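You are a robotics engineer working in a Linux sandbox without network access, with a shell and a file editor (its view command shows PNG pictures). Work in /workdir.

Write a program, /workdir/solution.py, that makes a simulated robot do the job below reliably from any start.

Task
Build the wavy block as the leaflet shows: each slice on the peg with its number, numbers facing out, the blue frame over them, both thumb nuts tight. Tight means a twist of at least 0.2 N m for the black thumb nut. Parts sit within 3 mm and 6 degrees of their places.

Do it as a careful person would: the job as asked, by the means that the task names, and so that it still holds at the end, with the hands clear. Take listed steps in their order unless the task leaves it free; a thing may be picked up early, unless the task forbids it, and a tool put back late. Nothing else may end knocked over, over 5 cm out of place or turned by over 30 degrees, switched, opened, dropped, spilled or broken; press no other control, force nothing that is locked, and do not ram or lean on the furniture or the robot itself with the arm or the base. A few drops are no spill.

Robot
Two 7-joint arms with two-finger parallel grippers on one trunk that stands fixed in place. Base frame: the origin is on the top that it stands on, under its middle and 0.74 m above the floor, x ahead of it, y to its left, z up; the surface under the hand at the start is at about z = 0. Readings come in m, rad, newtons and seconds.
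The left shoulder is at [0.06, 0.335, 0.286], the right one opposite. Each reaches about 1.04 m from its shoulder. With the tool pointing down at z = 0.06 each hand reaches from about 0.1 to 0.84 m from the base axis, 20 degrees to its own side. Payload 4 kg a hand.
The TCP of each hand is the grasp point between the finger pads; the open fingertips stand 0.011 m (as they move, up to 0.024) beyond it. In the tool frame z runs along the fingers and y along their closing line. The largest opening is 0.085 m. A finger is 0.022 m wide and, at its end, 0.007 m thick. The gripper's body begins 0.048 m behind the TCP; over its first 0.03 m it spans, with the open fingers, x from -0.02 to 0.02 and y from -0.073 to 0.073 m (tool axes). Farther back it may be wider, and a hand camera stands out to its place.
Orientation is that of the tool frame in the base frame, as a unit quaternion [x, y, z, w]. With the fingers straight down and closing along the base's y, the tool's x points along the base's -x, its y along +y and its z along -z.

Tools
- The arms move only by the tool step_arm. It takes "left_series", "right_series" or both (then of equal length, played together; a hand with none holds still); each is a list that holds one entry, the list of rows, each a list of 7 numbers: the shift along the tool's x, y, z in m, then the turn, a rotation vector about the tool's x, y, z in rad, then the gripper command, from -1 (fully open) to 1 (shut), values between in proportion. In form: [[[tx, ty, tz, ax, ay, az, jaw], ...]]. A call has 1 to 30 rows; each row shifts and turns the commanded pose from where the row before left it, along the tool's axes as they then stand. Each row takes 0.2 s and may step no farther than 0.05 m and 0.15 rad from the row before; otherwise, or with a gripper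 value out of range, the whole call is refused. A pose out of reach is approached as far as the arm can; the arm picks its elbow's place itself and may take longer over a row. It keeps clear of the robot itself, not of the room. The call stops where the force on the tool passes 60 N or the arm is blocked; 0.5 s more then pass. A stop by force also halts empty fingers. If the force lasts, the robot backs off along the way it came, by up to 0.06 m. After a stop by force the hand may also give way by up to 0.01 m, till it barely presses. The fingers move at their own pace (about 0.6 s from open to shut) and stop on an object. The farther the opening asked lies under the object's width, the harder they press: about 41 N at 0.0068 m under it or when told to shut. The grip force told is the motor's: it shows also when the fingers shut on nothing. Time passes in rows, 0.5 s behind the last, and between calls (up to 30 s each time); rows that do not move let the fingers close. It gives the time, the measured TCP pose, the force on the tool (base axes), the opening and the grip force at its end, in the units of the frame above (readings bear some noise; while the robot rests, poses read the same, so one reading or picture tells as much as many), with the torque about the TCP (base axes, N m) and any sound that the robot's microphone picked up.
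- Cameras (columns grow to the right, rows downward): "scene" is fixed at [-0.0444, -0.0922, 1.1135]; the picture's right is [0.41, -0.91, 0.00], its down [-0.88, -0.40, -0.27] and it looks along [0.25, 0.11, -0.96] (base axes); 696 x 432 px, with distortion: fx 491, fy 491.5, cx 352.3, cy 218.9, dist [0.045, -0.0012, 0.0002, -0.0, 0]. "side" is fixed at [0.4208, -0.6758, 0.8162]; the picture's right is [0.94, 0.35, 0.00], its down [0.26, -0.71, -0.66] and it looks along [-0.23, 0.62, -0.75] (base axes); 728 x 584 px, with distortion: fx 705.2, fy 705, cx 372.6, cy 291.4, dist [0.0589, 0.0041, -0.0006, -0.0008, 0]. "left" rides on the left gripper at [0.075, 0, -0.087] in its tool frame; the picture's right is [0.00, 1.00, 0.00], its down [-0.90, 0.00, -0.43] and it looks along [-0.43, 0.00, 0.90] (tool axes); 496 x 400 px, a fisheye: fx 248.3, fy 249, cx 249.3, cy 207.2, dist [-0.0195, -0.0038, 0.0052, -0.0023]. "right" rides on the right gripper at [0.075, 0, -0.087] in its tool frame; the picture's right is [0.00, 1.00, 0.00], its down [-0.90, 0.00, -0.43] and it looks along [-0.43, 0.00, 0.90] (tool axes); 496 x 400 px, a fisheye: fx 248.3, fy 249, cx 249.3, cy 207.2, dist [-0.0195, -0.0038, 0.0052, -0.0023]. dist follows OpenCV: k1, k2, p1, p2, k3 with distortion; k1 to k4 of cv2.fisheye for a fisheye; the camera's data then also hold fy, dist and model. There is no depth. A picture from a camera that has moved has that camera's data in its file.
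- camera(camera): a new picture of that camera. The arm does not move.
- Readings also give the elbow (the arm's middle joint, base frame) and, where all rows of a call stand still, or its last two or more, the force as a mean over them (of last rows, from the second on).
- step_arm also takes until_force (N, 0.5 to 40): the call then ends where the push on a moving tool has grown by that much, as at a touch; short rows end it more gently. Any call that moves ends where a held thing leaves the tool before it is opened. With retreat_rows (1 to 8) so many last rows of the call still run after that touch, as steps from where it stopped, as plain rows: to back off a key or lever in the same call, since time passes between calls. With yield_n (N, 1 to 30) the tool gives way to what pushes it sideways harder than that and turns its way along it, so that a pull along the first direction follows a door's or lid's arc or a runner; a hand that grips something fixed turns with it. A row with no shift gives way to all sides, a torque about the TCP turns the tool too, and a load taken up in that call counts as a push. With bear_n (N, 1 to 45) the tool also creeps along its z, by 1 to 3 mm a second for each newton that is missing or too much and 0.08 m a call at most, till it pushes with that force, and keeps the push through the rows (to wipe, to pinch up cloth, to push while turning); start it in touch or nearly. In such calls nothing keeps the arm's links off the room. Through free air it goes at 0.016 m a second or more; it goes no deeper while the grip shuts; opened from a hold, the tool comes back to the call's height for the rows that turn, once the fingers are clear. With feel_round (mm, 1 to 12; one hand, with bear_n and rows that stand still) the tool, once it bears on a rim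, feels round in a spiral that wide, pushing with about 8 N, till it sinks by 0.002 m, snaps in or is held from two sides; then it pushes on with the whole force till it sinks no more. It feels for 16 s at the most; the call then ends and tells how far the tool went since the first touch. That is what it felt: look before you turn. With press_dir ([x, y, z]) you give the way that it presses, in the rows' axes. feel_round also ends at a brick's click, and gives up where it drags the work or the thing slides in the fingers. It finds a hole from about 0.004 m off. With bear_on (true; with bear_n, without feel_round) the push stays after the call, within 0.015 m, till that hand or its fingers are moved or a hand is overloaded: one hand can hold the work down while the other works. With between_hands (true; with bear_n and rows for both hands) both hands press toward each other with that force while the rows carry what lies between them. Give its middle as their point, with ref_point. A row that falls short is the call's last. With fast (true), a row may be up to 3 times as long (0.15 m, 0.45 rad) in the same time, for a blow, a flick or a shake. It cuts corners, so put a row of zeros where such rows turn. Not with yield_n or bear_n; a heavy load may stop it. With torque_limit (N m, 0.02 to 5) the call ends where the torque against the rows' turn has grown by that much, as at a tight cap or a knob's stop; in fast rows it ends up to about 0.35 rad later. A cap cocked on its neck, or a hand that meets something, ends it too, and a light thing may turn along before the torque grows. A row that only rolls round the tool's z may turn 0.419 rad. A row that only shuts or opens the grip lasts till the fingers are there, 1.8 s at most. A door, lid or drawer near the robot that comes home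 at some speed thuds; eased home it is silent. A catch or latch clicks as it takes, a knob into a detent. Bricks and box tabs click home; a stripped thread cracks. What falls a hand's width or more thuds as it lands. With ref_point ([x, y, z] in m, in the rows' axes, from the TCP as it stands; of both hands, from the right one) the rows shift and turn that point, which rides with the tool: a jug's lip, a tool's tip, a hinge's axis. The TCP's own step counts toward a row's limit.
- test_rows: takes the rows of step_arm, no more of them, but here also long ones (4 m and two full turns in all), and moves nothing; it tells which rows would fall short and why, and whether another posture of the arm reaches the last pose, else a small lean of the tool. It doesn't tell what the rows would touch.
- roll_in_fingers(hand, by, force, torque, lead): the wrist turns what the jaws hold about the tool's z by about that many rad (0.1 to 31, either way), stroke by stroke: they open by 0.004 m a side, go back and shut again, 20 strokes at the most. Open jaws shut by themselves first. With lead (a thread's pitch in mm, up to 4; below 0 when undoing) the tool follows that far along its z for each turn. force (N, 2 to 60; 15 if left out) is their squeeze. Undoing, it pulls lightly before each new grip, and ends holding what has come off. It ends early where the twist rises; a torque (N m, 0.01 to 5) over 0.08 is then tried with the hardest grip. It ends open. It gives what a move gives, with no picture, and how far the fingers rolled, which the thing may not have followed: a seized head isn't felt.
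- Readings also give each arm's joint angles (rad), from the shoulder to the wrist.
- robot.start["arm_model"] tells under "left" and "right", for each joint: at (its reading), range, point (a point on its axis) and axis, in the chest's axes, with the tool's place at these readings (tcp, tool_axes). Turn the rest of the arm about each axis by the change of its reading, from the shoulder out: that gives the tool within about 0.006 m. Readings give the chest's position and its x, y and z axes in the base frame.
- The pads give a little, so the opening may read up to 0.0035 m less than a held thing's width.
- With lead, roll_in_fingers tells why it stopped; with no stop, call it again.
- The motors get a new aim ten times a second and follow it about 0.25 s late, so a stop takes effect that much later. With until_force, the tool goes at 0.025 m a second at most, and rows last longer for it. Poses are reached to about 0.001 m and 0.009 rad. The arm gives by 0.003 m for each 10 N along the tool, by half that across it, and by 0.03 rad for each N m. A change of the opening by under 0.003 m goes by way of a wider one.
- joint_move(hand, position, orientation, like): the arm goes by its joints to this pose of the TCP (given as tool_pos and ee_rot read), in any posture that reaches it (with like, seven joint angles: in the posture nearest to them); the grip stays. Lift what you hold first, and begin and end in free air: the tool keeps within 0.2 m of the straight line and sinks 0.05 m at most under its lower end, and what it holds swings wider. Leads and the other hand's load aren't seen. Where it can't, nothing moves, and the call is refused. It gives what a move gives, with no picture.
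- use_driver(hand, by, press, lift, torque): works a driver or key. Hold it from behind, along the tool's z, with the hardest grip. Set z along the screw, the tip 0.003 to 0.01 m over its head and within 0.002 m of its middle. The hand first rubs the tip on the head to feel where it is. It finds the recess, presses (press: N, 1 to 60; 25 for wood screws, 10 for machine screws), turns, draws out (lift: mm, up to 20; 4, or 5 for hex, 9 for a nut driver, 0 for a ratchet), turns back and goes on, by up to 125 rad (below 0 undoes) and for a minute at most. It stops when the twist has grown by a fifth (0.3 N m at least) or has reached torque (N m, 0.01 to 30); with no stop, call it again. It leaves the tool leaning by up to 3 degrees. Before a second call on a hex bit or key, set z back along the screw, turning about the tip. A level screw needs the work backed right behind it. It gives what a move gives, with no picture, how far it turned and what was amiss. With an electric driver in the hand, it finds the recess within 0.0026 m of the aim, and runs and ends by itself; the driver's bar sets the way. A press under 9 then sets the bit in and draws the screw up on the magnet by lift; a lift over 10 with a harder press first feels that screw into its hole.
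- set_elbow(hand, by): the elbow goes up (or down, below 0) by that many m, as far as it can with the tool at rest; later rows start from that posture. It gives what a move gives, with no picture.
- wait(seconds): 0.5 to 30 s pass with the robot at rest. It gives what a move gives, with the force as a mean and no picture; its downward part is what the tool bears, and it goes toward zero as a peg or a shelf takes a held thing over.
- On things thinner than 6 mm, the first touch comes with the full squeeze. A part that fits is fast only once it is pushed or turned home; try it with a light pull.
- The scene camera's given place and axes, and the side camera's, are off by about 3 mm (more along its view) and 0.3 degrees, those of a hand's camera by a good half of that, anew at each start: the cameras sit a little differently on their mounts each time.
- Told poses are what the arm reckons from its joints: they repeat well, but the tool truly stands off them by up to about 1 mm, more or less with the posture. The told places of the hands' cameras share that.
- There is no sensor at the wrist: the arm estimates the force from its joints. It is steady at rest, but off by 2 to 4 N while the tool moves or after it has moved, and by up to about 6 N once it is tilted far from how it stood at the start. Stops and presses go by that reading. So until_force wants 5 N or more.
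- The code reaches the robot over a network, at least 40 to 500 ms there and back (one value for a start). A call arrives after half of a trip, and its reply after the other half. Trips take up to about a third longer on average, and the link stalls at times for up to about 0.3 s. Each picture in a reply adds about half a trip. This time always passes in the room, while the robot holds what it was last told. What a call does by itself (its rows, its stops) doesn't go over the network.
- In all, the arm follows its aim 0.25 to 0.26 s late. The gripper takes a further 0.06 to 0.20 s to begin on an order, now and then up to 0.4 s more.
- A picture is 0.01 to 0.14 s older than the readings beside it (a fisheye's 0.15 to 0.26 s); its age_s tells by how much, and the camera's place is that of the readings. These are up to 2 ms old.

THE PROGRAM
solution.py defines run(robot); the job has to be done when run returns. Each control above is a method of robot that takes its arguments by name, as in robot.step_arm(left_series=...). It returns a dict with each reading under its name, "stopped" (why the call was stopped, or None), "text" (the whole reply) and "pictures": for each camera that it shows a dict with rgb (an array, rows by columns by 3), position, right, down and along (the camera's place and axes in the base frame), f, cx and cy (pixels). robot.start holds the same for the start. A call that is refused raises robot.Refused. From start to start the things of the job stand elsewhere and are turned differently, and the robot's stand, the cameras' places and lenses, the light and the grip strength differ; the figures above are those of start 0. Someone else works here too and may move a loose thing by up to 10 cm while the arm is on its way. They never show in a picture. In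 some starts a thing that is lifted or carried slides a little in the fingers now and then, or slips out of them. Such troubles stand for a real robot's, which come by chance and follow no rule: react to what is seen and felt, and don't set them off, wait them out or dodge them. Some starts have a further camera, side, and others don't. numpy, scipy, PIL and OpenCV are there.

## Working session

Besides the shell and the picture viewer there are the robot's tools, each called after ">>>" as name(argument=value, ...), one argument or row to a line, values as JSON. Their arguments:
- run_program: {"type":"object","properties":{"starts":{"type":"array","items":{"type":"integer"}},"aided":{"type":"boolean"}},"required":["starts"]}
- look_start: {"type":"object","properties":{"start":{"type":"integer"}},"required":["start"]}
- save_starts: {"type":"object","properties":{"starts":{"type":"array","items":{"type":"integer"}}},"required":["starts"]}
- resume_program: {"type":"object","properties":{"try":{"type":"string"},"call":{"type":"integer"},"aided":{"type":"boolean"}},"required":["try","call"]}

Start 0 reads:
time_s: 0.0
left_tool_pos: [0.4381, 0.1408, 0.2837]
left_ee_rot: [-0.001, 1.0, 0.0, 0.001]
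left_ft_force: [0.0, 0.0, 0.0]
left_moment: [0.0, 0.0, 0.0]
left_gripper_width: 0.0851
left_grasp_force: 0.1
left_joint angles: [0.082, 0.346, -0.527, 1.567, 0.178, 1.276, 2.505]
left_elbow: [0.1988, 0.3251, 0.683]
right_tool_pos: [0.535, -0.3733, 0.2921]
right_ee_rot: [-0.001, 1.0, -0.001, 0.0]
right_ft_force: [0.0, 0.0, 0.0]
right_moment: [0.0, 0.0, 0.0]
right_gripper_width: 0.0851
right_grasp_force: 0.0
right_joint angles: [0.478, 0.525, 0.955, 1.4, -0.424, 1.433, -2.672]
right_elbow: [0.2549, -0.2381, 0.6468]
chest position: [-0.0001, 0.0001, 0.2857]
chest axes: [[1.0, 0.0004, 0.0], [-0.0004, 1.0, 0.0], [0.0, 0.0, 1.0]]
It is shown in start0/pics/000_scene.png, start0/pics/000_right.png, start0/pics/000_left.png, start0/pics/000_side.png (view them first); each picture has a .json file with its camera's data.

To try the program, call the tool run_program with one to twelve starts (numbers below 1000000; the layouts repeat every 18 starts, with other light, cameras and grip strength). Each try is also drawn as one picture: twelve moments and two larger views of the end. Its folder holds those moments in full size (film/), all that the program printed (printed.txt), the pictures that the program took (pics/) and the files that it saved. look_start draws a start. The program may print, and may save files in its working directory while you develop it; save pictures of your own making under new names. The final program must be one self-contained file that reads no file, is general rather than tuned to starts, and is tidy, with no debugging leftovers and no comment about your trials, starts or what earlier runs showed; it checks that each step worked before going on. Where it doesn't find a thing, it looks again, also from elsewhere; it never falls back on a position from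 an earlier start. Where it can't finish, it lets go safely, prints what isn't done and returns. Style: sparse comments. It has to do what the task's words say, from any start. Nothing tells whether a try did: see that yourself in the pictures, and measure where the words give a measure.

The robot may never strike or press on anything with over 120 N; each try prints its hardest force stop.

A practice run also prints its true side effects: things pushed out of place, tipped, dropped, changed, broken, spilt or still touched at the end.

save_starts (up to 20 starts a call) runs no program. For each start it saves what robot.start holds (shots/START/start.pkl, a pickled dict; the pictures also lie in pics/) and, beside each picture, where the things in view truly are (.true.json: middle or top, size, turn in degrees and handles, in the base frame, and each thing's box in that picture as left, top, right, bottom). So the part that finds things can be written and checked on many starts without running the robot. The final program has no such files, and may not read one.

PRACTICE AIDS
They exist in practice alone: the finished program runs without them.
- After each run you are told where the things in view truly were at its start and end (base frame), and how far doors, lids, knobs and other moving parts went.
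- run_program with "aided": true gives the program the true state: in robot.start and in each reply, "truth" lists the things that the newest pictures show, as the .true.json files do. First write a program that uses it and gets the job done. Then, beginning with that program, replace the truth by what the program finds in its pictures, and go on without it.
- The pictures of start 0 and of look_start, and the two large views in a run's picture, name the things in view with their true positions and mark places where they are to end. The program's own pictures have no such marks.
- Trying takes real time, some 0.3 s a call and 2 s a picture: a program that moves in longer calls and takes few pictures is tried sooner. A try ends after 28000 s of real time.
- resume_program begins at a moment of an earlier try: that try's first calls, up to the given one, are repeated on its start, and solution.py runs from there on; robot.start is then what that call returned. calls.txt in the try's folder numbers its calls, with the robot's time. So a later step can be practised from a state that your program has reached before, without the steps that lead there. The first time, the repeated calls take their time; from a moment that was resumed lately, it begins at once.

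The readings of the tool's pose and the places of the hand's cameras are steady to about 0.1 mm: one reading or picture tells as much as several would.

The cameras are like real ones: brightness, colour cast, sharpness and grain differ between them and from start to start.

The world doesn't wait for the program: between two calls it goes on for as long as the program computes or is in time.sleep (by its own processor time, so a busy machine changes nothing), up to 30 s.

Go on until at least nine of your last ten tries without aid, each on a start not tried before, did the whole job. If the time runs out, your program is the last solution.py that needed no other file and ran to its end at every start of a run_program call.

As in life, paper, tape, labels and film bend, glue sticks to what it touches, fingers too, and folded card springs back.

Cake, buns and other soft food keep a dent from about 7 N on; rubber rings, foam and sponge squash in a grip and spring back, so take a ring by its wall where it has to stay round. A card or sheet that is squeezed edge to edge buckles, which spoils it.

```bash
cd /workdir; ls -laR . | head -50; for f in start0/pics/*.json; do echo $f; cat $f; echo; done; nproc; free -g; python3 -c "import cv2, scipy, numpy; print(cv2.__version__, scipy.__version__, numpy.__version__)"
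```

```text
.:
total 16
drwxr-xr-x  4 agent agent 4096 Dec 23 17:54 .
drwxr-xr-x 22 root  root  4096 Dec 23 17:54 ..
drwxr-xr-x  2 agent agent 4096 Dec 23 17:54 pics
drwxr-xr-x  3 agent agent 4096 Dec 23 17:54 start0

./pics:
total 8
drwxr-xr-x 2 agent agent 4096 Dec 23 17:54 .
drwxr-xr-x 4 agent agent 4096 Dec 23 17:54 ..

./start0:
total 12
drwxr-xr-x 3 agent agent 4096 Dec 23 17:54 .
drwxr-xr-x 4 agent agent 4096 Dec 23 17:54 ..
drwxr-xr-x 2 agent agent 4096 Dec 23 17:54 pics

./start0/pics:
total 1604
drwxr-xr-x 2 agent agent   4096 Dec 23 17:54 .
drwxr-xr-x 3 agent agent   4096 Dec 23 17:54 ..
-rw-r--r-- 1 agent agent    274 Jan  1  1970 000_left.json
-rw-r--r-- 1 agent agent 254287 Jan  1  1970 000_left.png
-rw-r--r-- 1 agent agent    275 Jan  1  1970 000_right.json
-rw-r--r-- 1 agent agent 251931 Jan  1  1970 000_right.png
-rw-r--r-- 1 agent agent    274 Jan  1  1970 000_scene.json
-rw-r--r-- 1 agent agent 427243 Jan  1  1970 000_scene.png
-rw-r--r-- 1 agent agent    277 Jan  1  1970 000_side.json
-rw-r--r-- 1 agent agent 674403 Jan  1  1970 000_side.png
start0/pics/000_left.json
{"position": [0.3624, 0.1406, 0.3715], "right": [-0.0015, 1.0, -0.0016], "down": [0.9019, 0.002, 0.4319], "along": [0.4319, -0.0009, -0.9019], "f": 248.3, "cx": 249.3, "cy": 207.2, "fy": 249.0, "dist": [-0.0195, -0.0038, 0.0052, -0.0023], "model": "fisheye", "age_s": 0.198}
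start0/pics/000_right.json
{"position": [0.461, -0.3736, 0.3796], "right": [-0.0007, 1.0, -0.0028], "down": [0.9026, 0.0019, 0.4305], "along": [0.4305, -0.0022, -0.9026], "f": 248.3, "cx": 249.3, "cy": 207.2, "fy": 249.0, "dist": [-0.0195, -0.0038, 0.0052, -0.0023], "model": "fisheye", "age_s": 0.232}
start0/pics/000_scene.json
{"position": [-0.0444, -0.0922, 1.1135], "right": [0.4121, -0.9111, 0.0], "down": [-0.8763, -0.3963, -0.274], "along": [0.2496, 0.1129, -0.9617], "f": 491.0, "cx": 352.3, "cy": 218.9, "fy": 491.5, "dist": [0.045, -0.0012, 0.0002, -0.0, 0], "model": "radial", "age_s": 0.024}
start0/pics/000_side.json
{"position": [0.4208, -0.6758, 0.8162], "right": [0.9386, 0.3451, 0.0], "down": [0.2602, -0.7076, -0.6569], "along": [-0.2267, 0.6166, -0.7539], "f": 705.2, "cx": 372.6, "cy": 291.4, "fy": 705.0, "dist": [0.0589, 0.0041, -0.0006, -0.0008, 0], "model": "radial", "age_s": 0.045}
2
               total        used        free      shared  buff/cache   available
Mem:               3           0           3           0           0           3
Swap:              0           0           0
4.12.0 1.16.1 2.3.5
```

View /workdir/start0/pics/000_scene.png

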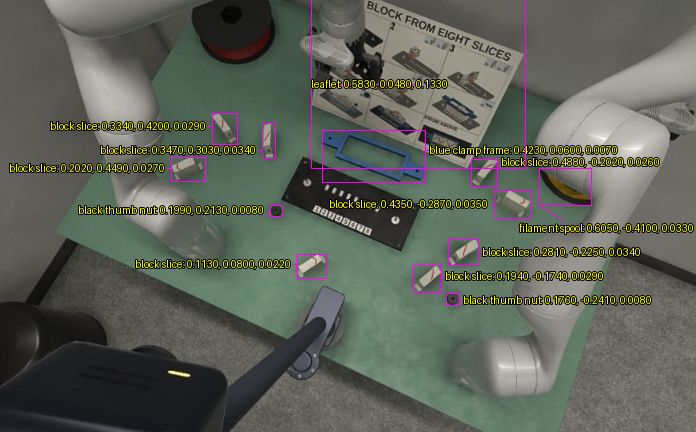

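View /workdir/start0/pics/000_side.png

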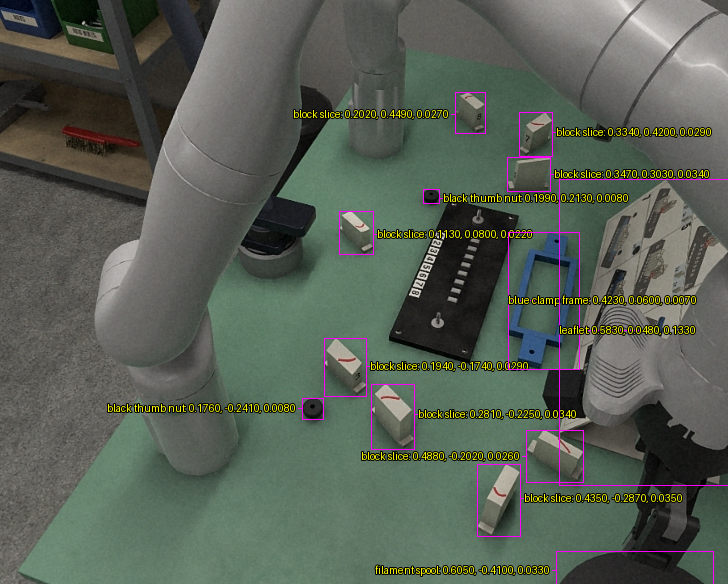

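View /workdir/start0/pics/000_left.png

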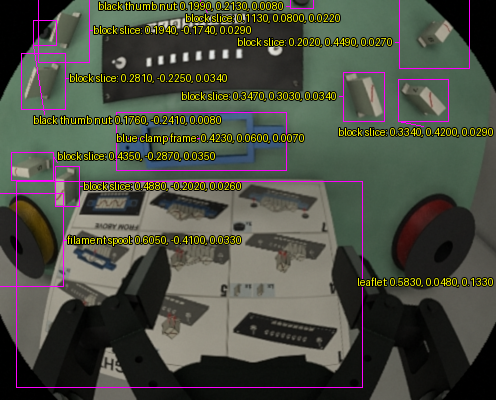

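View /workdir/start0/pics/000_right.png

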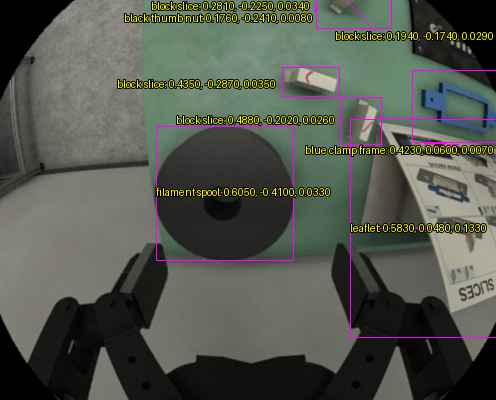

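>>> save_starts(
  starts=[0,1,2,3,4,5,6,7,8,9,10,11,12,13,14,15,16,17],
)

```text
shots/0: start.pkl, pics/000_scene.true.json, pics/000_right.true.json, pics/000_left.true.json, pics/000_side.true.json
shots/1: start.pkl, pics/000_scene.true.json, pics/000_right.true.json, pics/000_left.true.json, pics/000_side.true.json
shots/2: start.pkl, pics/000_scene.true.json, pics/000_right.true.json, pics/000_left.true.json, pics/000_side.true.json
shots/3: start.pkl, pics/000_scene.true.json, pics/000_right.true.json, pics/000_left.true.json, pics/000_side.true.json
shots/4: start.pkl, pics/000_scene.true.json, pics/000_right.true.json, pics/000_left.true.json, pics/000_side.true.json
shots/5: start.pkl, pics/000_scene.true.json, pics/000_right.true.json, pics/000_left.true.json, pics/000_side.true.json
shots/6: start.pkl, pics/000_scene.true.json, pics/000_right.true.json, pics/000_left.true.json, pics/000_side.true.json
shots/7: start.pkl, pics/000_scene.true.json, pics/000_right.true.json, pics/000_left.true.json, pics/000_side.true.json
shots/8: start.pkl, pics/000_scene.true.json, pics/000_right.true.json, pics/000_left.true.json, pics/000_side.true.json
shots/9: start.pkl, pics/000_scene.true.json, pics/000_right.true.json, pics/000_left.true.json, pics/000_side.true.json
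shots/10: start.pkl, pics/000_scene.true.json, pics/000_right.true.json, pics/000_left.true.json, pics/000_side.true.json
shots/11: start.pkl, pics/000_scene.true.json, pics/000_right.true.json, pics/000_left.true.json, pics/000_side.true.json
shots/12: start.pkl, pics/000_scene.true.json, pics/000_right.true.json, pics/000_left.true.json, pics/000_side.true.json
shots/13: start.pkl, pics/000_scene.true.json, pics/000_right.true.json, pics/000_left.true.json, pics/000_side.true.json
shots/14: start.pkl, pics/000_scene.true.json, pics/000_right.true.json, pics/000_left.true.json, pics/000_side.true.json
shots/15: start.pkl, pics/000_scene.true.json, pics/000_right.true.json, pics/000_left.true.json, pics/000_side.true.json
shots/16: start.pkl, pics/000_scene.true.json, pics/000_right.true.json, pics/000_left.true.json, pics/000_side.true.json
shots/17: start.pkl, pics/000_scene.true.json, pics/000_right.true.json, pics/000_left.true.json, pics/000_side.true.json
```

```bash
cd /workdir; ls shots/0 shots/0/pics; cat shots/0/pics/000_scene.true.json; echo; python3 -c "
import pickle
s=pickle.load(open('shots/0/start.pkl','rb'))
for k,v in s.items():
    if k=='pictures':
        for c,p in v.items():
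            print(c,{a:(b.shape if hasattr(b,'shape') else b) for a,b in p.items()})
    else: print(k,repr(v))
"
```

```text
shots/0:
pics
start.pkl

shots/0/pics:
000_left.json
000_left.png
000_left.true.json
000_right.json
000_right.png
000_right.true.json
000_scene.json
000_scene.png
000_scene.true.json
000_side.json
000_side.png
000_side.true.json
{"time_s": 0.0, "things": [{"name": "block slice", "centre": [0.488, -0.202, 0.026], "size": [0.018, 0.068, 0.051], "yaw": 75.0, "tilt": 0, "foot_top_z": [0.0, 0.051], "box": [471, 159, 497, 187]}, {"name": "block slice", "centre": [0.113, 0.08, 0.022], "size": [0.018, 0.068, 0.044], "yaw": -122.0, "tilt": 0, "foot_top_z": [0.0, 0.045], "box": [297, 254, 326, 278]}, {"name": "block slice", "centre": [0.194, -0.174, 0.029], "size": [0.018, 0.068, 0.057], "yaw": 64.0, "tilt": 0, "foot_top_z": [0.0, 0.057], "box": [413, 265, 441, 292]}, {"name": "block slice", "centre": [0.347, 0.303, 0.034], "size": [0.018, 0.068, 0.068], "yaw": -67.0, "tilt": 0, "foot_top_z": [0.0, 0.068], "box": [262, 123, 275, 158]}, {"name": "block slice", "centre": [0.435, -0.287, 0.035], "size": [0.018, 0.068, 0.07], "yaw": 168.0, "tilt": 0, "foot_top_z": [0.0, 0.07], "box": [494, 190, 530, 218]}, {"name": "block slice", "centre": [0.281, -0.225, 0.034], "size": [0.018, 0.068, 0.068], "yaw": -123.0, "tilt": 0, "foot_top_z": [0.0, 0.068], "box": [448, 239, 478, 265]}, {"name": "block slice", "centre": [0.334, 0.42, 0.029], "size": [0.018, 0.068, 0.057], "yaw": -28.0, "tilt": 0, "foot_top_z": [0.0, 0.058], "box": [212, 113, 237, 144]}, {"name": "block slice", "centre": [0.202, 0.449, 0.027], "size": [0.018, 0.068, 0.053], "yaw": 51.0, "tilt": 0, "foot_top_z": [0.0, 0.053], "box": [171, 157, 205, 181]}, {"name": "blue clamp frame", "centre": [0.423, 0.06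, 0.007], "size": [0.26, 0.076, 0.014], "yaw": -88.0, "tilt": 0, "foot_top_z": [0.0, 0.014], "box": [322, 130, 425, 182]}, {"name": "black thumb nut", "centre": [0.199, 0.213, 0.008], "size": [0.026, 0.026, 0.015], "yaw": -46.0, "tilt": 0, "foot_top_z": [0.0, 0.015], "box": [270, 205, 282, 216]}, {"name": "black thumb nut", "centre": [0.176, -0.241, 0.008], "size": [0.026, 0.026, 0.015], "yaw": -80.0, "tilt": 0, "foot_top_z": [0.0, 0.015], "box": [446, 293, 459, 305]}, {"name": "leaflet", "centre": [0.583, 0.048, 0.133], "size": [0.42, 0.193, 0.265], "yaw": -90.0, "tilt": 0, "foot_top_z": [0.0, 0.265], "box": [311, -2, 525, 168]}, {"name": "filament spool", "centre": [0.605, -0.41, 0.033], "size": [0.2, 0.2, 0.065], "yaw": 90.0, "tilt": 0, "foot_top_z": [0.0, 0.065], "box": [539, 168, 591, 205]}]}
stopped None
text 'time_s: 0.0\nleft_tool_pos: [0.4381, 0.1408, 0.2837]\nleft_ee_rot: [-0.001, 1.0, 0.0, 0.001]\nleft_ft_force: [0.0, 0.0, 0.0]\nleft_moment: [0.0, 0.0, 0.0]\nleft_gripper_width: 0.0851\nleft_grasp_force: 0.1\nleft_joint angles: [0.082, 0.346, -0.527, 1.567, 0.178, 1.276, 2.505]\nleft_elbow: [0.1988, 0.3251, 0.683]\nright_tool_pos: [0.535, -0.3733, 0.2921]\nright_ee_rot: [-0.001, 1.0, -0.001, 0.0]\nright_ft_force: [0.0, 0.0, 0.0]\nright_moment: [0.0, 0.0, 0.0]\nright_gripper_width: 0.0851\nright_grasp_force: 0.0\nright_joint angles: [0.478, 0.525, 0.955, 1.4, -0.424, 1.433, -2.672]\nright_elbow: [0.2549, -0.2381, 0.6468]\nchest position: [-0.0001, 0.0001, 0.2857]\nchest axes: [[1.0, 0.0004, 0.0], [-0.0004, 1.0, 0.0], [0.0, 0.0, 1.0]]'
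time_s 0.0
left_tool_pos [0.4381, 0.1408, 0.2837]
left_ee_rot [-0.001, 1.0, 0.0, 0.001]
left_ft_force [0.0, 0.0, 0.0]
left_moment [0.0, 0.0, 0.0]
left_gripper_width 0.0851
left_grasp_force 0.1
left_joint angles [0.082, 0.346, -0.527, 1.567, 0.178, 1.276, 2.505]
left_elbow [0.1988, 0.3251, 0.683]
right_tool_pos [0.535, -0.3733, 0.2921]
right_ee_rot [-0.001, 1.0, -0.001, 0.0]
right_ft_force [0.0, 0.0, 0.0]
right_moment [0.0, 0.0, 0.0]
right_gripper_width 0.0851
right_grasp_force 0.0
right_joint angles [0.478, 0.525, 0.955, 1.4, -0.424, 1.433, -2.672]
right_elbow [0.2549, -0.2381, 0.6468]
chest position [-0.0001, 0.0001, 0.2857]
chest axes [[1.0, 0.0004, 0.0], [-0.0004, 1.0, 0.0], [0.0, 0.0, 1.0]]
scene {'position': (3,), 'right': (3,), 'down': (3,), 'along': (3,), 'f': 491.0, 'cx': 352.3, 'cy': 218.9, 'fy': 491.5, 'dist': (5,), 'model': 'radial', 'age_s': 0.024, 'rgb': (432, 696, 3)}
right {'position': (3,), 'right': (3,), 'down': (3,), 'along': (3,), 'f': 248.3, 'cx': 249.3, 'cy': 207.2, 'fy': 249.0, 'dist': (4,), 'model': 'fisheye', 'age_s': 0.232, 'rgb': (400, 496, 3)}
left {'position': (3,), 'right': (3,), 'down': (3,), 'along': (3,), 'f': 248.3, 'cx': 249.3, 'cy': 207.2, 'fy': 249.0, 'dist': (4,), 'model': 'fisheye', 'age_s': 0.198, 'rgb': (400, 496, 3)}
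side {'position': (3,), 'right': (3,), 'down': (3,), 'along': (3,), 'f': 705.2, 'cx': 372.6, 'cy': 291.4, 'fy': 705.0, 'dist': (5,), 'model': 'radial', 'age_s': 0.045, 'rgb': (584, 728, 3)}
arm_model {'left': {'at': [0.08186, 0.3447, -0.52744, 1.56748, 0.17872, 1.27618, 2.50525], 'range': [[-3.05433, 3.05433], [-2.19911, 2.19911], [-3.05433, 3.05433], [0.03491, 2.53073], [-3.05433, 3.05433], [-2.04204, 2.04204], [-3.05433, 3.05433]], 'point': [[0.06, 0.33, -0.1283], [0.0604, 0.3354, 0.0], [0.1318, 0.3359, 0.198], [0.1992, 0.3248, 0.3971], [0.3564, 0.2012, 0.338], [0.4379, 0.1408, 0.3074], [0.438, 0.1406, 0.1399]], 'axis': [[0.0, 0.0, -1.0], [0.0818, 0.9967, 0.0], [0.3368, -0.0276, 0.9412], [0.5427, 0.8225, -0.1701], [0.7705, -0.5682, -0.2889], [0.5935, 0.8048, 0.0001], [0.0012, -0.0008, -1.0]], 'slides': [False, False, False, False, False, False, False], 'tcp': [0.4382, 0.1404, -0.0021], 'tool_axes': [[-1.0, -0.001, -0.0012], [-0.001, 1.0, -0.0008], [0.0012, -0.0008, -1.0]]}, 'right': {'at': [0.47892, 0.52447, 0.95557, 1.39906, -0.42359, 1.43326, -2.67227], 'range': [[-3.05433, 3.05433], [-2.19911, 2.19911], [-3.05433, 3.05433], [0.03491, 2.53073], [-3.05433, 3.05433], [-2.04204, 2.04204], [-3.05433, 3.05433]], 'point': [[0.06, -0.33, -0.1283], [0.0625, -0.3348, 0.0], [0.1589, -0.2919, 0.1821], [0.2547, -0.238, 0.3616], [0.4412, -0.326, 0.3305], [0.5349, -0.3733, 0.316], [0.5349, -0.3734, 0.1486]], 'axis': [[0.0, 0.0, 1.0], [-0.4608, 0.8875, 0.0], [-0.4444, -0.2307, -0.8656], [0.3614, 0.8379, -0.4089], [-0.8836, 0.4478, 0.1368], [0.4519, 0.8921, -0.0019], [0.0005, 0.0018, 1.0]], 'slides': [False, False, False, False, False, False, False], 'tcp': [0.5348, -0.3737, 0.0065], 'tool_axes': [[-1.0, -0.0005, 0.0005], [-0.0005, 1.0, -0.0018], [-0.0005, -0.0018, -1.0]]}}
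```

View /workdir/shots/0/pics/000_scene.png

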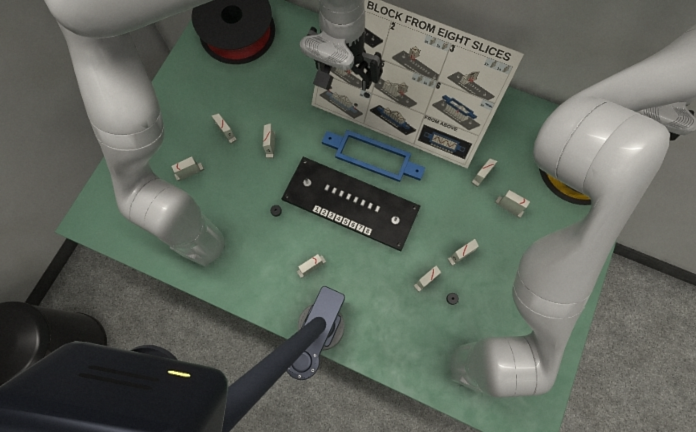

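```bash
cd /workdir; mkdir -p v; python3 -c "
import pickle, json, cv2, numpy as np, os
ims=[]
for i in range(18):
    s=pickle.load(open(f'shots/{i}/start.pkl','rb'))
    print(i, list(s['pictures']), s['left_tool_pos'], s['right_tool_pos'], s['chest position'], s['pictures']['scene']['position'], s['pictures']['scene']['rgb'].shape, s['pictures']['left']['rgb'].shape, s['pictures']['left']['f'], s['pictures']['left']['model'])
    im=cv2.resize(s['pictures']['scene']['rgb'][:,:,::-1].copy(),(696,432))
    cv2.putText(im,str(i),(10,30),0,1,(0,255,255),2)
    ims.append(im)
for k in range(3):
    a=ims[k*6:k*6+6]
    cv2.imwrite(f'v/m{k}.png',np.vstack([np.hstack(a[0:2]),np.hstack(a[2:4]),np.hstack(a[4:6])]))
for i in range(18):
    T={}
    for c in ['scene','side','left','right']:
        p=f'shots/{i}/pics/000_{c}.true.json'
        if os.path.exists(p):
            for t in json.load(open(p))['things']:
                T[(t['name'],tuple(t['centre']))]=t
    print('--',i)
    for k,t in sorted(T.items()):
        print('  ',t['name'],t['centre'],t['size'],t['yaw'],t['tilt'])
"
```

```text
0 ['scene', 'right', 'left', 'side'] [0.4381, 0.1408, 0.2837] [0.535, -0.3733, 0.2921] [-0.0001, 0.0001, 0.2857] [-0.0444 -0.0922  1.1135] (432, 696, 3) (400, 496, 3) 248.3 fisheye
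1 ['scene', 'right', 'left', 'side'] [0.5412, -0.0574, 0.2858] [0.3926, -0.5941, 0.3016] [0.0, -0.0001, 0.2857] [0.009  0.0643 1.0445] (432, 696, 3) (400, 496, 3) 248.3 fisheye
2 ['scene', 'right', 'left', 'side'] [0.4417, 0.1275, 0.2753] [0.4855, -0.2451, 0.322] [0.0002, 0.0002, 0.2857] [ 0.0716 -0.2544  1.0556] (432, 696, 3) (400, 496, 3) 248.3 fisheye
3 ['scene', 'right', 'left', 'side'] [0.3672, 0.0818, 0.34] [0.5438, -0.3587, 0.2684] [-0.0, 0.0, 0.2855] [-0.0968  0.1047  1.0244] (432, 696, 3) (400, 496, 3) 248.3 fisheye
4 ['scene', 'right', 'left', 'side'] [0.4253, 0.1757, 0.3218] [0.4156, -0.1961, 0.3539] [-0.0, 0.0001, 0.2858] [-0.0283  0.0138  1.0506] (432, 696, 3) (400, 496, 3) 248.3 fisheye
5 ['scene', 'right', 'left', 'side'] [0.5384, 0.0751, 0.3258] [0.3707, -0.2721, 0.3192] [0.0, 0.0001, 0.2857] [-0.0078 -0.1896  1.0209] (432, 696, 3) (400, 496, 3) 248.3 fisheye
6 ['scene', 'right', 'left', 'side'] [0.4599, 0.0175, 0.3604] [0.3838, -0.4299, 0.3082] [0.0001, 0.0001, 0.2858] [0.0858 0.0374 1.0451] (432, 696, 3) (400, 496, 3) 248.3 fisheye
7 ['scene', 'right', 'left', 'side'] [0.3949, 0.2355, 0.3022] [0.4475, -0.1039, 0.2643] [0.0001, 0.0, 0.2858] [ 0.0368 -0.109   1.046 ] (432, 696, 3) (400, 496, 3) 248.3 fisheye
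8 ['scene', 'right', 'left', 'side'] [0.4391, 0.1361, 0.2952] [0.4134, -0.2014, 0.3433] [-0.0, 0.0001, 0.2858] [-0.0942  0.3549  1.1012] (432, 696, 3) (400, 496, 3) 248.3 fisheye
9 ['scene', 'right', 'left', 'side'] [0.4426, 0.1251, 0.3252] [0.4594, -0.2911, 0.3225] [0.0001, 0.0001, 0.2858] [-0.0657 -0.289   1.3916] (432, 696, 3) (400, 496, 3) 248.3 fisheye
10 ['scene', 'right', 'left', 'side'] [0.46, -0.0184, 0.36] [0.4181, -0.4678, 0.2721] [0.0002, 0.0001, 0.2858] [-0.0393  0.1326  1.0414] (432, 696, 3) (400, 496, 3) 248.3 fisheye
11 ['scene', 'right', 'left', 'side'] [0.5429, -0.0233, 0.2867] [0.4603, -0.4794, 0.3492] [0.0001, -0.0001, 0.2857] [ 0.0679 -0.0157  1.1127] (432, 696, 3) (400, 496, 3) 248.3 fisheye
12 ['scene', 'right', 'left', 'side'] [0.5395, -0.0662, 0.2964] [0.4315, -0.4551, 0.2528] [0.0001, 0.0001, 0.2859] [-0.0266  0.0314  0.9877] (432, 696, 3) (400, 496, 3) 248.3 fisheye
13 ['scene', 'right', 'left', 'side'] [0.4986, 0.2171, 0.2673] [0.4334, -0.153, 0.3437] [-0.0001, -0.0001, 0.2858] [0.078  0.0795 1.0671] (432, 696, 3) (400, 496, 3) 248.3 fisheye
14 ['scene', 'right', 'left', 'side'] [0.539, 0.0686, 0.3223] [0.4571, -0.4634, 0.2922] [0.0001, 0.0001, 0.2858] [-0.0991 -0.1449  1.1146] (432, 696, 3) (400, 496, 3) 248.3 fisheye
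15 ['scene', 'right', 'left', 'side'] [0.4915, 0.2312, 0.2943] [0.4971, -0.2215, 0.2822] [0.0, 0.0, 0.2859] [0.0787 0.1498 1.0943] (432, 696, 3) (400, 496, 3) 248.3 fisheye
16 ['scene', 'right', 'left', 'side'] [0.3636, 0.0973, 0.3418] [0.4675, -0.2772, 0.3008] [0.0, -0.0, 0.2859] [ 0.1053 -0.2711  1.0235] (432, 696, 3) (400, 496, 3) 248.3 fisheye
17 ['scene', 'right', 'left', 'side'] [0.4531, -0.0782, 0.3164] [0.4593, -0.4749, 0.3585] [-0.0001, -0.0, 0.2857] [-0.1159  0.1035  1.0889] (432, 696, 3) (400, 496, 3) 248.3 fisheye
-- 0
   black thumb nut [0.176, -0.241, 0.008] [0.026, 0.026, 0.015] -80.0 0
   black thumb nut [0.199, 0.213, 0.008] [0.026, 0.026, 0.015] -46.0 0
   block slice [0.113, 0.08, 0.022] [0.018, 0.068, 0.044] -122.0 0
   block slice [0.194, -0.174, 0.029] [0.018, 0.068, 0.057] 64.0 0
   block slice [0.202, 0.449, 0.027] [0.018, 0.068, 0.053] 51.0 0
   block slice [0.281, -0.225, 0.034] [0.018, 0.068, 0.068] -123.0 0
   block slice [0.334, 0.42, 0.029] [0.018, 0.068, 0.057] -28.0 0
   block slice [0.347, 0.303, 0.034] [0.018, 0.068, 0.068] -67.0 0
   block slice [0.435, -0.287, 0.035] [0.018, 0.068, 0.07] 168.0 0
   block slice [0.488, -0.202, 0.026] [0.018, 0.068, 0.051] 75.0 0
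   blue clamp frame [0.423, 0.06, 0.007] [0.26, 0.076, 0.014] -88.0 0
   filament spool [0.605, -0.41, 0.033] [0.2, 0.2, 0.065] 90.0 0
   leaflet [0.583, 0.048, 0.133] [0.42, 0.193, 0.265] -90.0 0
-- 1
   black thumb nut [0.266, -0.549, 0.008] [0.026, 0.026, 0.015] -50.0 0
   black thumb nut [0.536, 0.097, 0.008] [0.026, 0.026, 0.015] -160.0 0
   block slice [0.076, 0.123, 0.027] [0.018, 0.068, 0.053] 89.0 0
   block slice [0.159, -0.445, 0.034] [0.018, 0.068, 0.068] -88.0 0
   block slice [0.304, 0.089, 0.022] [0.018, 0.068, 0.044] 79.0 0
   block slice [0.317, -0.319, 0.026] [0.018, 0.068, 0.051] 64.0 0
   block slice [0.383, -0.428, 0.035] [0.018, 0.068, 0.07] -91.0 0
   block slice [0.404, 0.103, 0.034] [0.018, 0.068, 0.068] -88.0 0
   block slice [0.412, 0.227, 0.029] [0.018, 0.068, 0.057] -82.0 0
   block slice [0.425, -0.516, 0.029] [0.018, 0.068, 0.057] -24.0 0
   blue clamp frame [0.155, -0.125, 0.007] [0.26, 0.076, 0.014] 84.0 0
   filament spool [0.605, -0.61, 0.033] [0.2, 0.2, 0.065] 90.0 0
   leaflet [0.604, -0.198, 0.133] [0.42, 0.193, 0.265] -85.0 0
-- 2
   black thumb nut [0.066, 0.183, 0.008] [0.026, 0.026, 0.015] 147.0 0
   black thumb nut [0.141, -0.229, 0.008] [0.026, 0.026, 0.015] 115.0 0
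   block slice [0.16, 0.144, 0.027] [0.018, 0.068, 0.053] 172.0 0
   block slice [0.162, 0.036, 0.035] [0.018, 0.068, 0.07] -141.0 0
   block slice [0.216, -0.302, 0.029] [0.018, 0.068, 0.057] 150.0 0
   block slice [0.218, -0.151, 0.034] [0.018, 0.068, 0.068] -111.0 0
   block slice [0.287, 0.278, 0.022] [0.018, 0.068, 0.044] -82.0 0
   block slice [0.324, 0.446, 0.029] [0.018, 0.068, 0.057] 72.0 0
   block slice [0.444, 0.398, 0.034] [0.018, 0.068, 0.068] -80.0 0
   block slice [0.517, -0.174, 0.026] [0.018, 0.068, 0.051] 117.0 0
   blue clamp frame [0.424, 0.041, 0.007] [0.26, 0.076, 0.014] -87.0 0
   filament spool [0.605, -0.41, 0.033] [0.2, 0.2, 0.065] 90.0 0
   leaflet [0.6, 0.098, 0.133] [0.42, 0.193, 0.265] -84.0 0
-- 3
   black thumb nut [0.255, -0.194, 0.008] [0.026, 0.026, 0.015] -171.0 0
   black thumb nut [0.391, 0.261, 0.008] [0.026, 0.026, 0.015] -150.0 0
   block slice [0.167, -0.024, 0.029] [0.018, 0.068, 0.057] -153.0 0
   block slice [0.186, 0.343, 0.022] [0.018, 0.068, 0.044] -140.0 0
   block slice [0.277, 0.27, 0.029] [0.018, 0.068, 0.057] 155.0 0
   block slice [0.294, -0.239, 0.034] [0.018, 0.068, 0.068] -91.0 0
   block slice [0.366, 0.319, 0.034] [0.018, 0.068, 0.068] -81.0 0
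   block slice [0.408, -0.348, 0.026] [0.018, 0.068, 0.051] -130.0 0
   block slice [0.435, 0.152, 0.027] [0.018, 0.068, 0.053] -97.0 0
   block slice [0.577, -0.192, 0.035] [0.018, 0.068, 0.07] -24.0 0
   blue clamp frame [0.399, -0.038, 0.007] [0.26, 0.076, 0.014] -82.0 0
   filament spool [0.605, -0.41, 0.033] [0.2, 0.2, 0.065] 90.0 0
   leaflet [0.607, 0.078, 0.133] [0.42, 0.193, 0.265] -95.0 0
-- 4
   black thumb nut [0.198, 0.299, 0.008] [0.026, 0.026, 0.015] -71.0 0
   black thumb nut [0.214, -0.178, 0.008] [0.026, 0.026, 0.015] 76.0 0
   block slice [0.141, 0.237, 0.022] [0.018, 0.068, 0.044] -117.0 0
   block slice [0.174, 0.356, 0.029] [0.018, 0.068, 0.057] -60.0 0
   block slice [0.187, 0.071, 0.029] [0.018, 0.068, 0.057] -69.0 0
   block slice [0.253, -0.252, 0.034] [0.018, 0.068, 0.068] -117.0 0
   block slice [0.34, 0.355, 0.027] [0.018, 0.068, 0.053] 94.0 0
   block slice [0.399, -0.209, 0.026] [0.018, 0.068, 0.051] 142.0 0
   block slice [0.464, 0.385, 0.034] [0.018, 0.068, 0.068] -110.0 0
   block slice [0.509, -0.212, 0.035] [0.018, 0.068, 0.07] 168.0 0
   blue clamp frame [0.421, 0.152, 0.007] [0.26, 0.076, 0.014] -82.0 0
   filament spool [0.605, -0.41, 0.033] [0.2, 0.2, 0.065] 90.0 0
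   leaflet [0.613, 0.073, 0.133] [0.42, 0.193, 0.265] -86.0 0
-- 5
   black thumb nut [0.238, -0.268, 0.008] [0.026, 0.026, 0.015] -34.0 0
   black thumb nut [0.348, 0.352, 0.008] [0.026, 0.026, 0.015] 146.0 0
   block slice [0.166, 0.189, 0.027] [0.018, 0.068, 0.053] -20.0 0
   block slice [0.195, -0.002, 0.026] [0.018, 0.068, 0.051] 95.0 0
   block slice [0.195, 0.109, 0.022] [0.018, 0.068, 0.044] -119.0 0
   block slice [0.2, 0.324, 0.029] [0.018, 0.068, 0.057] -98.0 0
   block slice [0.264, -0.336, 0.035] [0.018, 0.068, 0.07] -140.0 0
   block slice [0.277, 0.373, 0.034] [0.018, 0.068, 0.068] -70.0 0
   block slice [0.376, -0.203, 0.034] [0.018, 0.068, 0.068] -130.0 0
   block slice [0.428, -0.32, 0.029] [0.018, 0.068, 0.057] -25.0 0
   blue clamp frame [0.417, 0.086, 0.007] [0.26, 0.076, 0.014] -91.0 0
   filament spool [0.605, -0.41, 0.033] [0.2, 0.2, 0.065] 90.0 0
   leaflet [0.588, 0.018, 0.133] [0.42, 0.193, 0.265] -89.0 0
-- 6
   black thumb nut [0.135, 0.035, 0.008] [0.026, 0.026, 0.015] -53.0 0
   black thumb nut [0.36, -0.346, 0.008] [0.026, 0.026, 0.015] -69.0 0
   block slice [0.158, -0.356, 0.034] [0.018, 0.068, 0.068] -115.0 0
   block slice [0.188, 0.129, 0.022] [0.018, 0.068, 0.044] 104.0 0
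   block slice [0.193, -0.143, 0.029] [0.018, 0.068, 0.057] 120.0 0
   block slice [0.232, -0.269, 0.035] [0.018, 0.068, 0.07] -162.0 0
   block slice [0.291, -0.337, 0.026] [0.018, 0.068, 0.051] 87.0 0
   block slice [0.345, 0.264, 0.034] [0.018, 0.068, 0.068] -83.0 0
   block slice [0.353, 0.186, 0.027] [0.018, 0.068, 0.053] 69.0 0
   block slice [0.485, 0.229, 0.029] [0.018, 0.068, 0.057] -112.0 0
   blue clamp frame [0.43, -0.054, 0.007] [0.26, 0.076, 0.014] -89.0 0
   filament spool [0.605, -0.51, 0.033] [0.2, 0.2, 0.065] 90.0 0
   leaflet [0.599, -0.063, 0.133] [0.42, 0.193, 0.265] -91.0 0
-- 7
   black thumb nut [0.303, -0.221, 0.008] [0.026, 0.026, 0.015] -91.0 0
   black thumb nut [0.324, 0.422, 0.008] [0.026, 0.026, 0.015] -48.0 0
   block slice [0.125, 0.0, 0.029] [0.018, 0.068, 0.057] -140.0 0
   block slice [0.136, -0.199, 0.035] [0.018, 0.068, 0.07] 95.0 0
   block slice [0.148, 0.534, 0.022] [0.018, 0.068, 0.044] -162.0 0
   block slice [0.307, 0.501, 0.034] [0.018, 0.068, 0.068] -65.0 0
   block slice [0.339, 0.574, 0.029] [0.018, 0.068, 0.057] 76.0 0
   block slice [0.36, -0.051, 0.026] [0.018, 0.068, 0.051] -6.0 0
   block slice [0.388, -0.145, 0.034] [0.018, 0.068, 0.068] -64.0 0
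   block slice [0.448, 0.48, 0.027] [0.018, 0.068, 0.053] -79.0 0
   blue clamp frame [0.423, 0.16, 0.007] [0.26, 0.076, 0.014] -88.0 0
   filament spool [0.605, -0.31, 0.033] [0.2, 0.2, 0.065] 90.0 0
   leaflet [0.587, 0.097, 0.133] [0.42, 0.193, 0.265] -87.0 0
-- 8
   black thumb nut [0.105, 0.034, 0.008] [0.026, 0.026, 0.015] -78.0 0
   black thumb nut [0.281, -0.349, 0.008] [0.026, 0.026, 0.015] 37.0 0
   block slice [-0.039, 0.239, 0.022] [0.018, 0.068, 0.044] 27.0 0
   block slice [0.056, -0.194, 0.035] [0.018, 0.068, 0.07] 68.0 0
   block slice [0.071, -0.109, 0.029] [0.018, 0.068, 0.057] -141.0 0
   block slice [0.17, -0.183, 0.034] [0.018, 0.068, 0.068] -72.0 0
   block slice [0.19, 0.399, 0.034] [0.018, 0.068, 0.068] -87.0 0
   block slice [0.193, 0.309, 0.027] [0.018, 0.068, 0.053] 77.0 0
   block slice [0.264, 0.528, 0.029] [0.018, 0.068, 0.057] -26.0 0
   block slice [0.324, -0.216, 0.026] [0.018, 0.068, 0.051] -45.0 0
   blue clamp frame [0.323, 0.053, 0.007] [0.26, 0.076, 0.014] -90.0 0
   filament spool [0.505, -0.41, 0.033] [0.2, 0.2, 0.065] 90.0 0
   leaflet [0.49, -0.024, 0.133] [0.42, 0.193, 0.265] -90.0 0
-- 9
   black thumb nut [0.267, -0.317, 0.008] [0.026, 0.026, 0.015] 78.0 0
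   black thumb nut [0.335, 0.284, 0.008] [0.026, 0.026, 0.015] -84.0 0
   block slice [0.1, -0.097, 0.029] [0.018, 0.068, 0.057] -30.0 0
   block slice [0.144, 0.244, 0.022] [0.018, 0.068, 0.044] 152.0 0
   block slice [0.162, -0.19, 0.034] [0.018, 0.068, 0.068] -74.0 0
   block slice [0.298, 0.384, 0.029] [0.018, 0.068, 0.057] -161.0 0
   block slice [0.322, -0.174, 0.026] [0.018, 0.068, 0.051] 85.0 0
   block slice [0.329, 0.502, 0.027] [0.018, 0.068, 0.053] -73.0 0
   block slice [0.411, -0.198, 0.035] [0.018, 0.068, 0.07] 90.0 0
   block slice [0.46, 0.333, 0.034] [0.018, 0.068, 0.068] -78.0 0
   blue clamp frame [0.445, 0.031, 0.007] [0.26, 0.076, 0.014] -95.0 0
   filament spool [0.605, -0.41, 0.033] [0.2, 0.2, 0.065] 90.0 0
   leaflet [0.627, 0.102, 0.133] [0.42, 0.193, 0.265] -88.0 0
-- 10
   black thumb nut [0.244, -0.327, 0.008] [0.026, 0.026, 0.015] 171.0 0
   black thumb nut [0.422, 0.161, 0.008] [0.026, 0.026, 0.015] -43.0 0
   block slice [0.076, -0.112, 0.029] [0.018, 0.068, 0.057] -106.0 0
   block slice [0.144, 0.202, 0.027] [0.018, 0.068, 0.053] 173.0 0
   block slice [0.179, -0.311, 0.034] [0.018, 0.068, 0.068] -70.0 0
   block slice [0.24, -0.486, 0.035] [0.018, 0.068, 0.07] 79.0 0
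   block slice [0.245, 0.198, 0.022] [0.018, 0.068, 0.044] 150.0 0
   block slice [0.316, -0.382, 0.026] [0.018, 0.068, 0.051] 111.0 0
   block slice [0.362, 0.254, 0.034] [0.018, 0.068, 0.068] -69.0 0
   block slice [0.406, -0.397, 0.029] [0.018, 0.068, 0.057] 175.0 0
   blue clamp frame [0.375, -0.149, 0.007] [0.26, 0.076, 0.014] -96.0 0
   filament spool [0.555, -0.56, 0.033] [0.2, 0.2, 0.065] 90.0 0
   leaflet [0.552, -0.109, 0.133] [0.42, 0.193, 0.265] -93.0 0
-- 11
   black thumb nut [0.296, 0.326, 0.008] [0.026, 0.026, 0.015] -82.0 0
   black thumb nut [0.42, -0.327, 0.008] [0.026, 0.026, 0.015] 29.0 0
   block slice [0.151, -0.066, 0.022] [0.018, 0.068, 0.044] 171.0 0
   block slice [0.184, 0.17, 0.029] [0.018, 0.068, 0.057] -103.0 0
   block slice [0.188, -0.209, 0.034] [0.018, 0.068, 0.068] -119.0 0
   block slice [0.275, -0.31, 0.026] [0.018, 0.068, 0.051] -52.0 0
   block slice [0.344, 0.18, 0.034] [0.018, 0.068, 0.068] -85.0 0
   block slice [0.358, -0.263, 0.035] [0.018, 0.068, 0.07] -56.0 0
   block slice [0.395, 0.268, 0.027] [0.018, 0.068, 0.053] -58.0 0
   block slice [0.514, -0.296, 0.029] [0.018, 0.068, 0.057] 121.0 0
   blue clamp frame [0.427, -0.041, 0.007] [0.26, 0.076, 0.014] -91.0 0
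   filament spool [0.605, -0.51, 0.033] [0.2, 0.2, 0.065] 90.0 0
   leaflet [0.597, -0.024, 0.133] [0.42, 0.193, 0.265] -93.0 0
-- 12
   black thumb nut [0.167, 0.177, 0.008] [0.026, 0.026, 0.015] 48.0 0
   black thumb nut [0.334, -0.443, 0.008] [0.026, 0.026, 0.015] -53.0 0
   block slice [0.096, 0.098, 0.022] [0.018, 0.068, 0.044] 62.0 0
   block slice [0.136, -0.387, 0.034] [0.018, 0.068, 0.068] -80.0 0
   block slice [0.233, -0.343, 0.029] [0.018, 0.068, 0.057] -95.0 0
   block slice [0.272, 0.088, 0.029] [0.018, 0.068, 0.057] -180.0 0
   block slice [0.33, -0.497, 0.035] [0.018, 0.068, 0.07] 86.0 0
   block slice [0.401, 0.121, 0.034] [0.018, 0.068, 0.068] -54.0 0
   block slice [0.459, -0.458, 0.026] [0.018, 0.068, 0.051] -174.0 0
   block slice [0.484, 0.142, 0.027] [0.018, 0.068, 0.053] 114.0 0
   blue clamp frame [0.456, -0.105, 0.007] [0.26, 0.076, 0.014] -90.0 0
   filament spool [0.605, -0.61, 0.033] [0.2, 0.2, 0.065] 90.0 0
   leaflet [0.612, -0.172, 0.133] [0.42, 0.193, 0.265] -91.0 0
-- 13
   black thumb nut [0.287, -0.215, 0.008] [0.026, 0.026, 0.015] -150.0 0
   black thumb nut [0.425, 0.429, 0.008] [0.026, 0.026, 0.015] -15.0 0
   block slice [0.104, -0.033, 0.026] [0.018, 0.068, 0.051] 152.0 0
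   block slice [0.133, 0.091, 0.029] [0.018, 0.068, 0.057] -25.0 0
   block slice [0.287, 0.328, 0.034] [0.018, 0.068, 0.068] -86.0 0
   block slice [0.287, 0.468, 0.027] [0.018, 0.068, 0.053] 6.0 0
   block slice [0.313, 0.272, 0.029] [0.018, 0.068, 0.057] 110.0 0
   block slice [0.367, -0.205, 0.034] [0.018, 0.068, 0.068] -71.0 0
   block slice [0.368, -0.115, 0.035] [0.018, 0.068, 0.07] 139.0 0
   block slice [0.383, 0.329, 0.022] [0.018, 0.068, 0.044] 102.0 0
   blue clamp frame [0.43, 0.094, 0.007] [0.26, 0.076, 0.014] 89.0 0
   filament spool [0.605, -0.41, 0.033] [0.2, 0.2, 0.065] 90.0 0
   filament spool [0.605, 0.53, 0.033] [0.2, 0.2, 0.065] 90.0 0
   leaflet [0.628, 0.04, 0.133] [0.42, 0.193, 0.265] -91.0 0
-- 14
   black thumb nut [0.377, -0.276, 0.008] [0.026, 0.026, 0.015] -47.0 0
   black thumb nut [0.428, 0.204, 0.008] [0.026, 0.026, 0.015] 5.0 0
   block slice [0.041, 0.237, 0.029] [0.018, 0.068, 0.057] 69.0 0
   block slice [0.108, 0.122, 0.027] [0.018, 0.068, 0.053] 156.0 0
   block slice [0.226, -0.167, 0.029] [0.018, 0.068, 0.057] -112.0 0
   block slice [0.278, -0.225, 0.034] [0.018, 0.068, 0.068] -109.0 0
   block slice [0.283, -0.339, 0.026] [0.018, 0.068, 0.051] -152.0 0
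   block slice [0.286, 0.237, 0.034] [0.018, 0.068, 0.068] -44.0 0
   block slice [0.352, 0.339, 0.022] [0.018, 0.068, 0.044] -55.0 0
   block slice [0.477, -0.226, 0.035] [0.018, 0.068, 0.07] -17.0 0
   blue clamp frame [0.376, 0.044, 0.007] [0.26, 0.076, 0.014] -89.0 0
   filament spool [0.555, -0.46, 0.033] [0.2, 0.2, 0.065] 90.0 0
   leaflet [0.556, 0.093, 0.133] [0.42, 0.193, 0.265] -90.0 0
-- 15
   black thumb nut [0.269, 0.423, 0.008] [0.026, 0.026, 0.015] -66.0 0
   black thumb nut [0.307, -0.106, 0.008] [0.026, 0.026, 0.015] 128.0 0
   block slice [0.123, -0.005, 0.029] [0.018, 0.068, 0.057] -105.0 0
   block slice [0.151, 0.173, 0.029] [0.018, 0.068, 0.057] 43.0 0
   block slice [0.165, -0.2, 0.035] [0.018, 0.068, 0.07] 14.0 0
   block slice [0.169, 0.444, 0.027] [0.018, 0.068, 0.053] -30.0 0
   block slice [0.263, 0.351, 0.034] [0.018, 0.068, 0.068] -68.0 0
   block slice [0.36, -0.27, 0.026] [0.018, 0.068, 0.051] 140.0 0
   block slice [0.403, -0.131, 0.034] [0.018, 0.068, 0.068] -101.0 0
   block slice [0.404, 0.415, 0.022] [0.018, 0.068, 0.044] 171.0 0
   blue clamp frame [0.427, 0.193, 0.007] [0.26, 0.076, 0.014] -95.0 0
   filament spool [0.605, -0.31, 0.033] [0.2, 0.2, 0.065] 90.0 0
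   leaflet [0.613, 0.237, 0.133] [0.42, 0.193, 0.265] -92.0 0
-- 16
   black thumb nut [0.141, -0.272, 0.008] [0.026, 0.026, 0.015] 95.0 0
   black thumb nut [0.225, 0.389, 0.008] [0.026, 0.026, 0.015] -180.0 0
   block slice [0.157, -0.171, 0.026] [0.018, 0.068, 0.051] -71.0 0
   block slice [0.157, 0.211, 0.029] [0.018, 0.068, 0.057] 174.0 0
   block slice [0.159, 0.021, 0.027] [0.018, 0.068, 0.053] -119.0 0
   block slice [0.286, -0.166, 0.029] [0.018, 0.068, 0.057] -55.0 0
   block slice [0.317, 0.34, 0.022] [0.018, 0.068, 0.044] -177.0 0
   block slice [0.376, -0.266, 0.034] [0.018, 0.068, 0.068] -94.0 0
   block slice [0.47, -0.244, 0.035] [0.018, 0.068, 0.07] 132.0 0
   block slice [0.483, 0.305, 0.034] [0.018, 0.068, 0.068] -90.0 0
   blue clamp frame [0.432, 0.133, 0.007] [0.26, 0.076, 0.014] -89.0 0
   filament spool [0.605, -0.41, 0.033] [0.2, 0.2, 0.065] 90.0 0
   leaflet [0.614, 0.031, 0.133] [0.42, 0.193, 0.265] -86.0 0
-- 17
   black thumb nut [0.243, 0.286, 0.008] [0.026, 0.026, 0.015] -36.0 0
   black thumb nut [0.407, -0.217, 0.008] [0.026, 0.026, 0.015] -169.0 0
   block slice [0.123, 0.167, 0.029] [0.018, 0.068, 0.057] 125.0 0
   block slice [0.152, -0.168, 0.026] [0.018, 0.068, 0.051] 32.0 0
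   block slice [0.159, 0.323, 0.022] [0.018, 0.068, 0.044] -50.0 0
   block slice [0.237, -0.28, 0.034] [0.018, 0.068, 0.068] -91.0 0
   block slice [0.273, 0.176, 0.027] [0.018, 0.068, 0.053] 98.0 0
   block slice [0.289, -0.468, 0.035] [0.018, 0.068, 0.07] -84.0 0
   block slice [0.326, -0.328, 0.029] [0.018, 0.068, 0.057] -139.0 0
   block slice [0.429, 0.301, 0.034] [0.018, 0.068, 0.068] -84.0 0
   blue clamp frame [0.436, -0.045, 0.007] [0.26, 0.076, 0.014] -84.0 0
   filament spool [0.605, -0.51, 0.033] [0.2, 0.2, 0.065] 90.0 0
   leaflet [0.614, -0.104, 0.133] [0.42, 0.193, 0.265] -89.0 0
```

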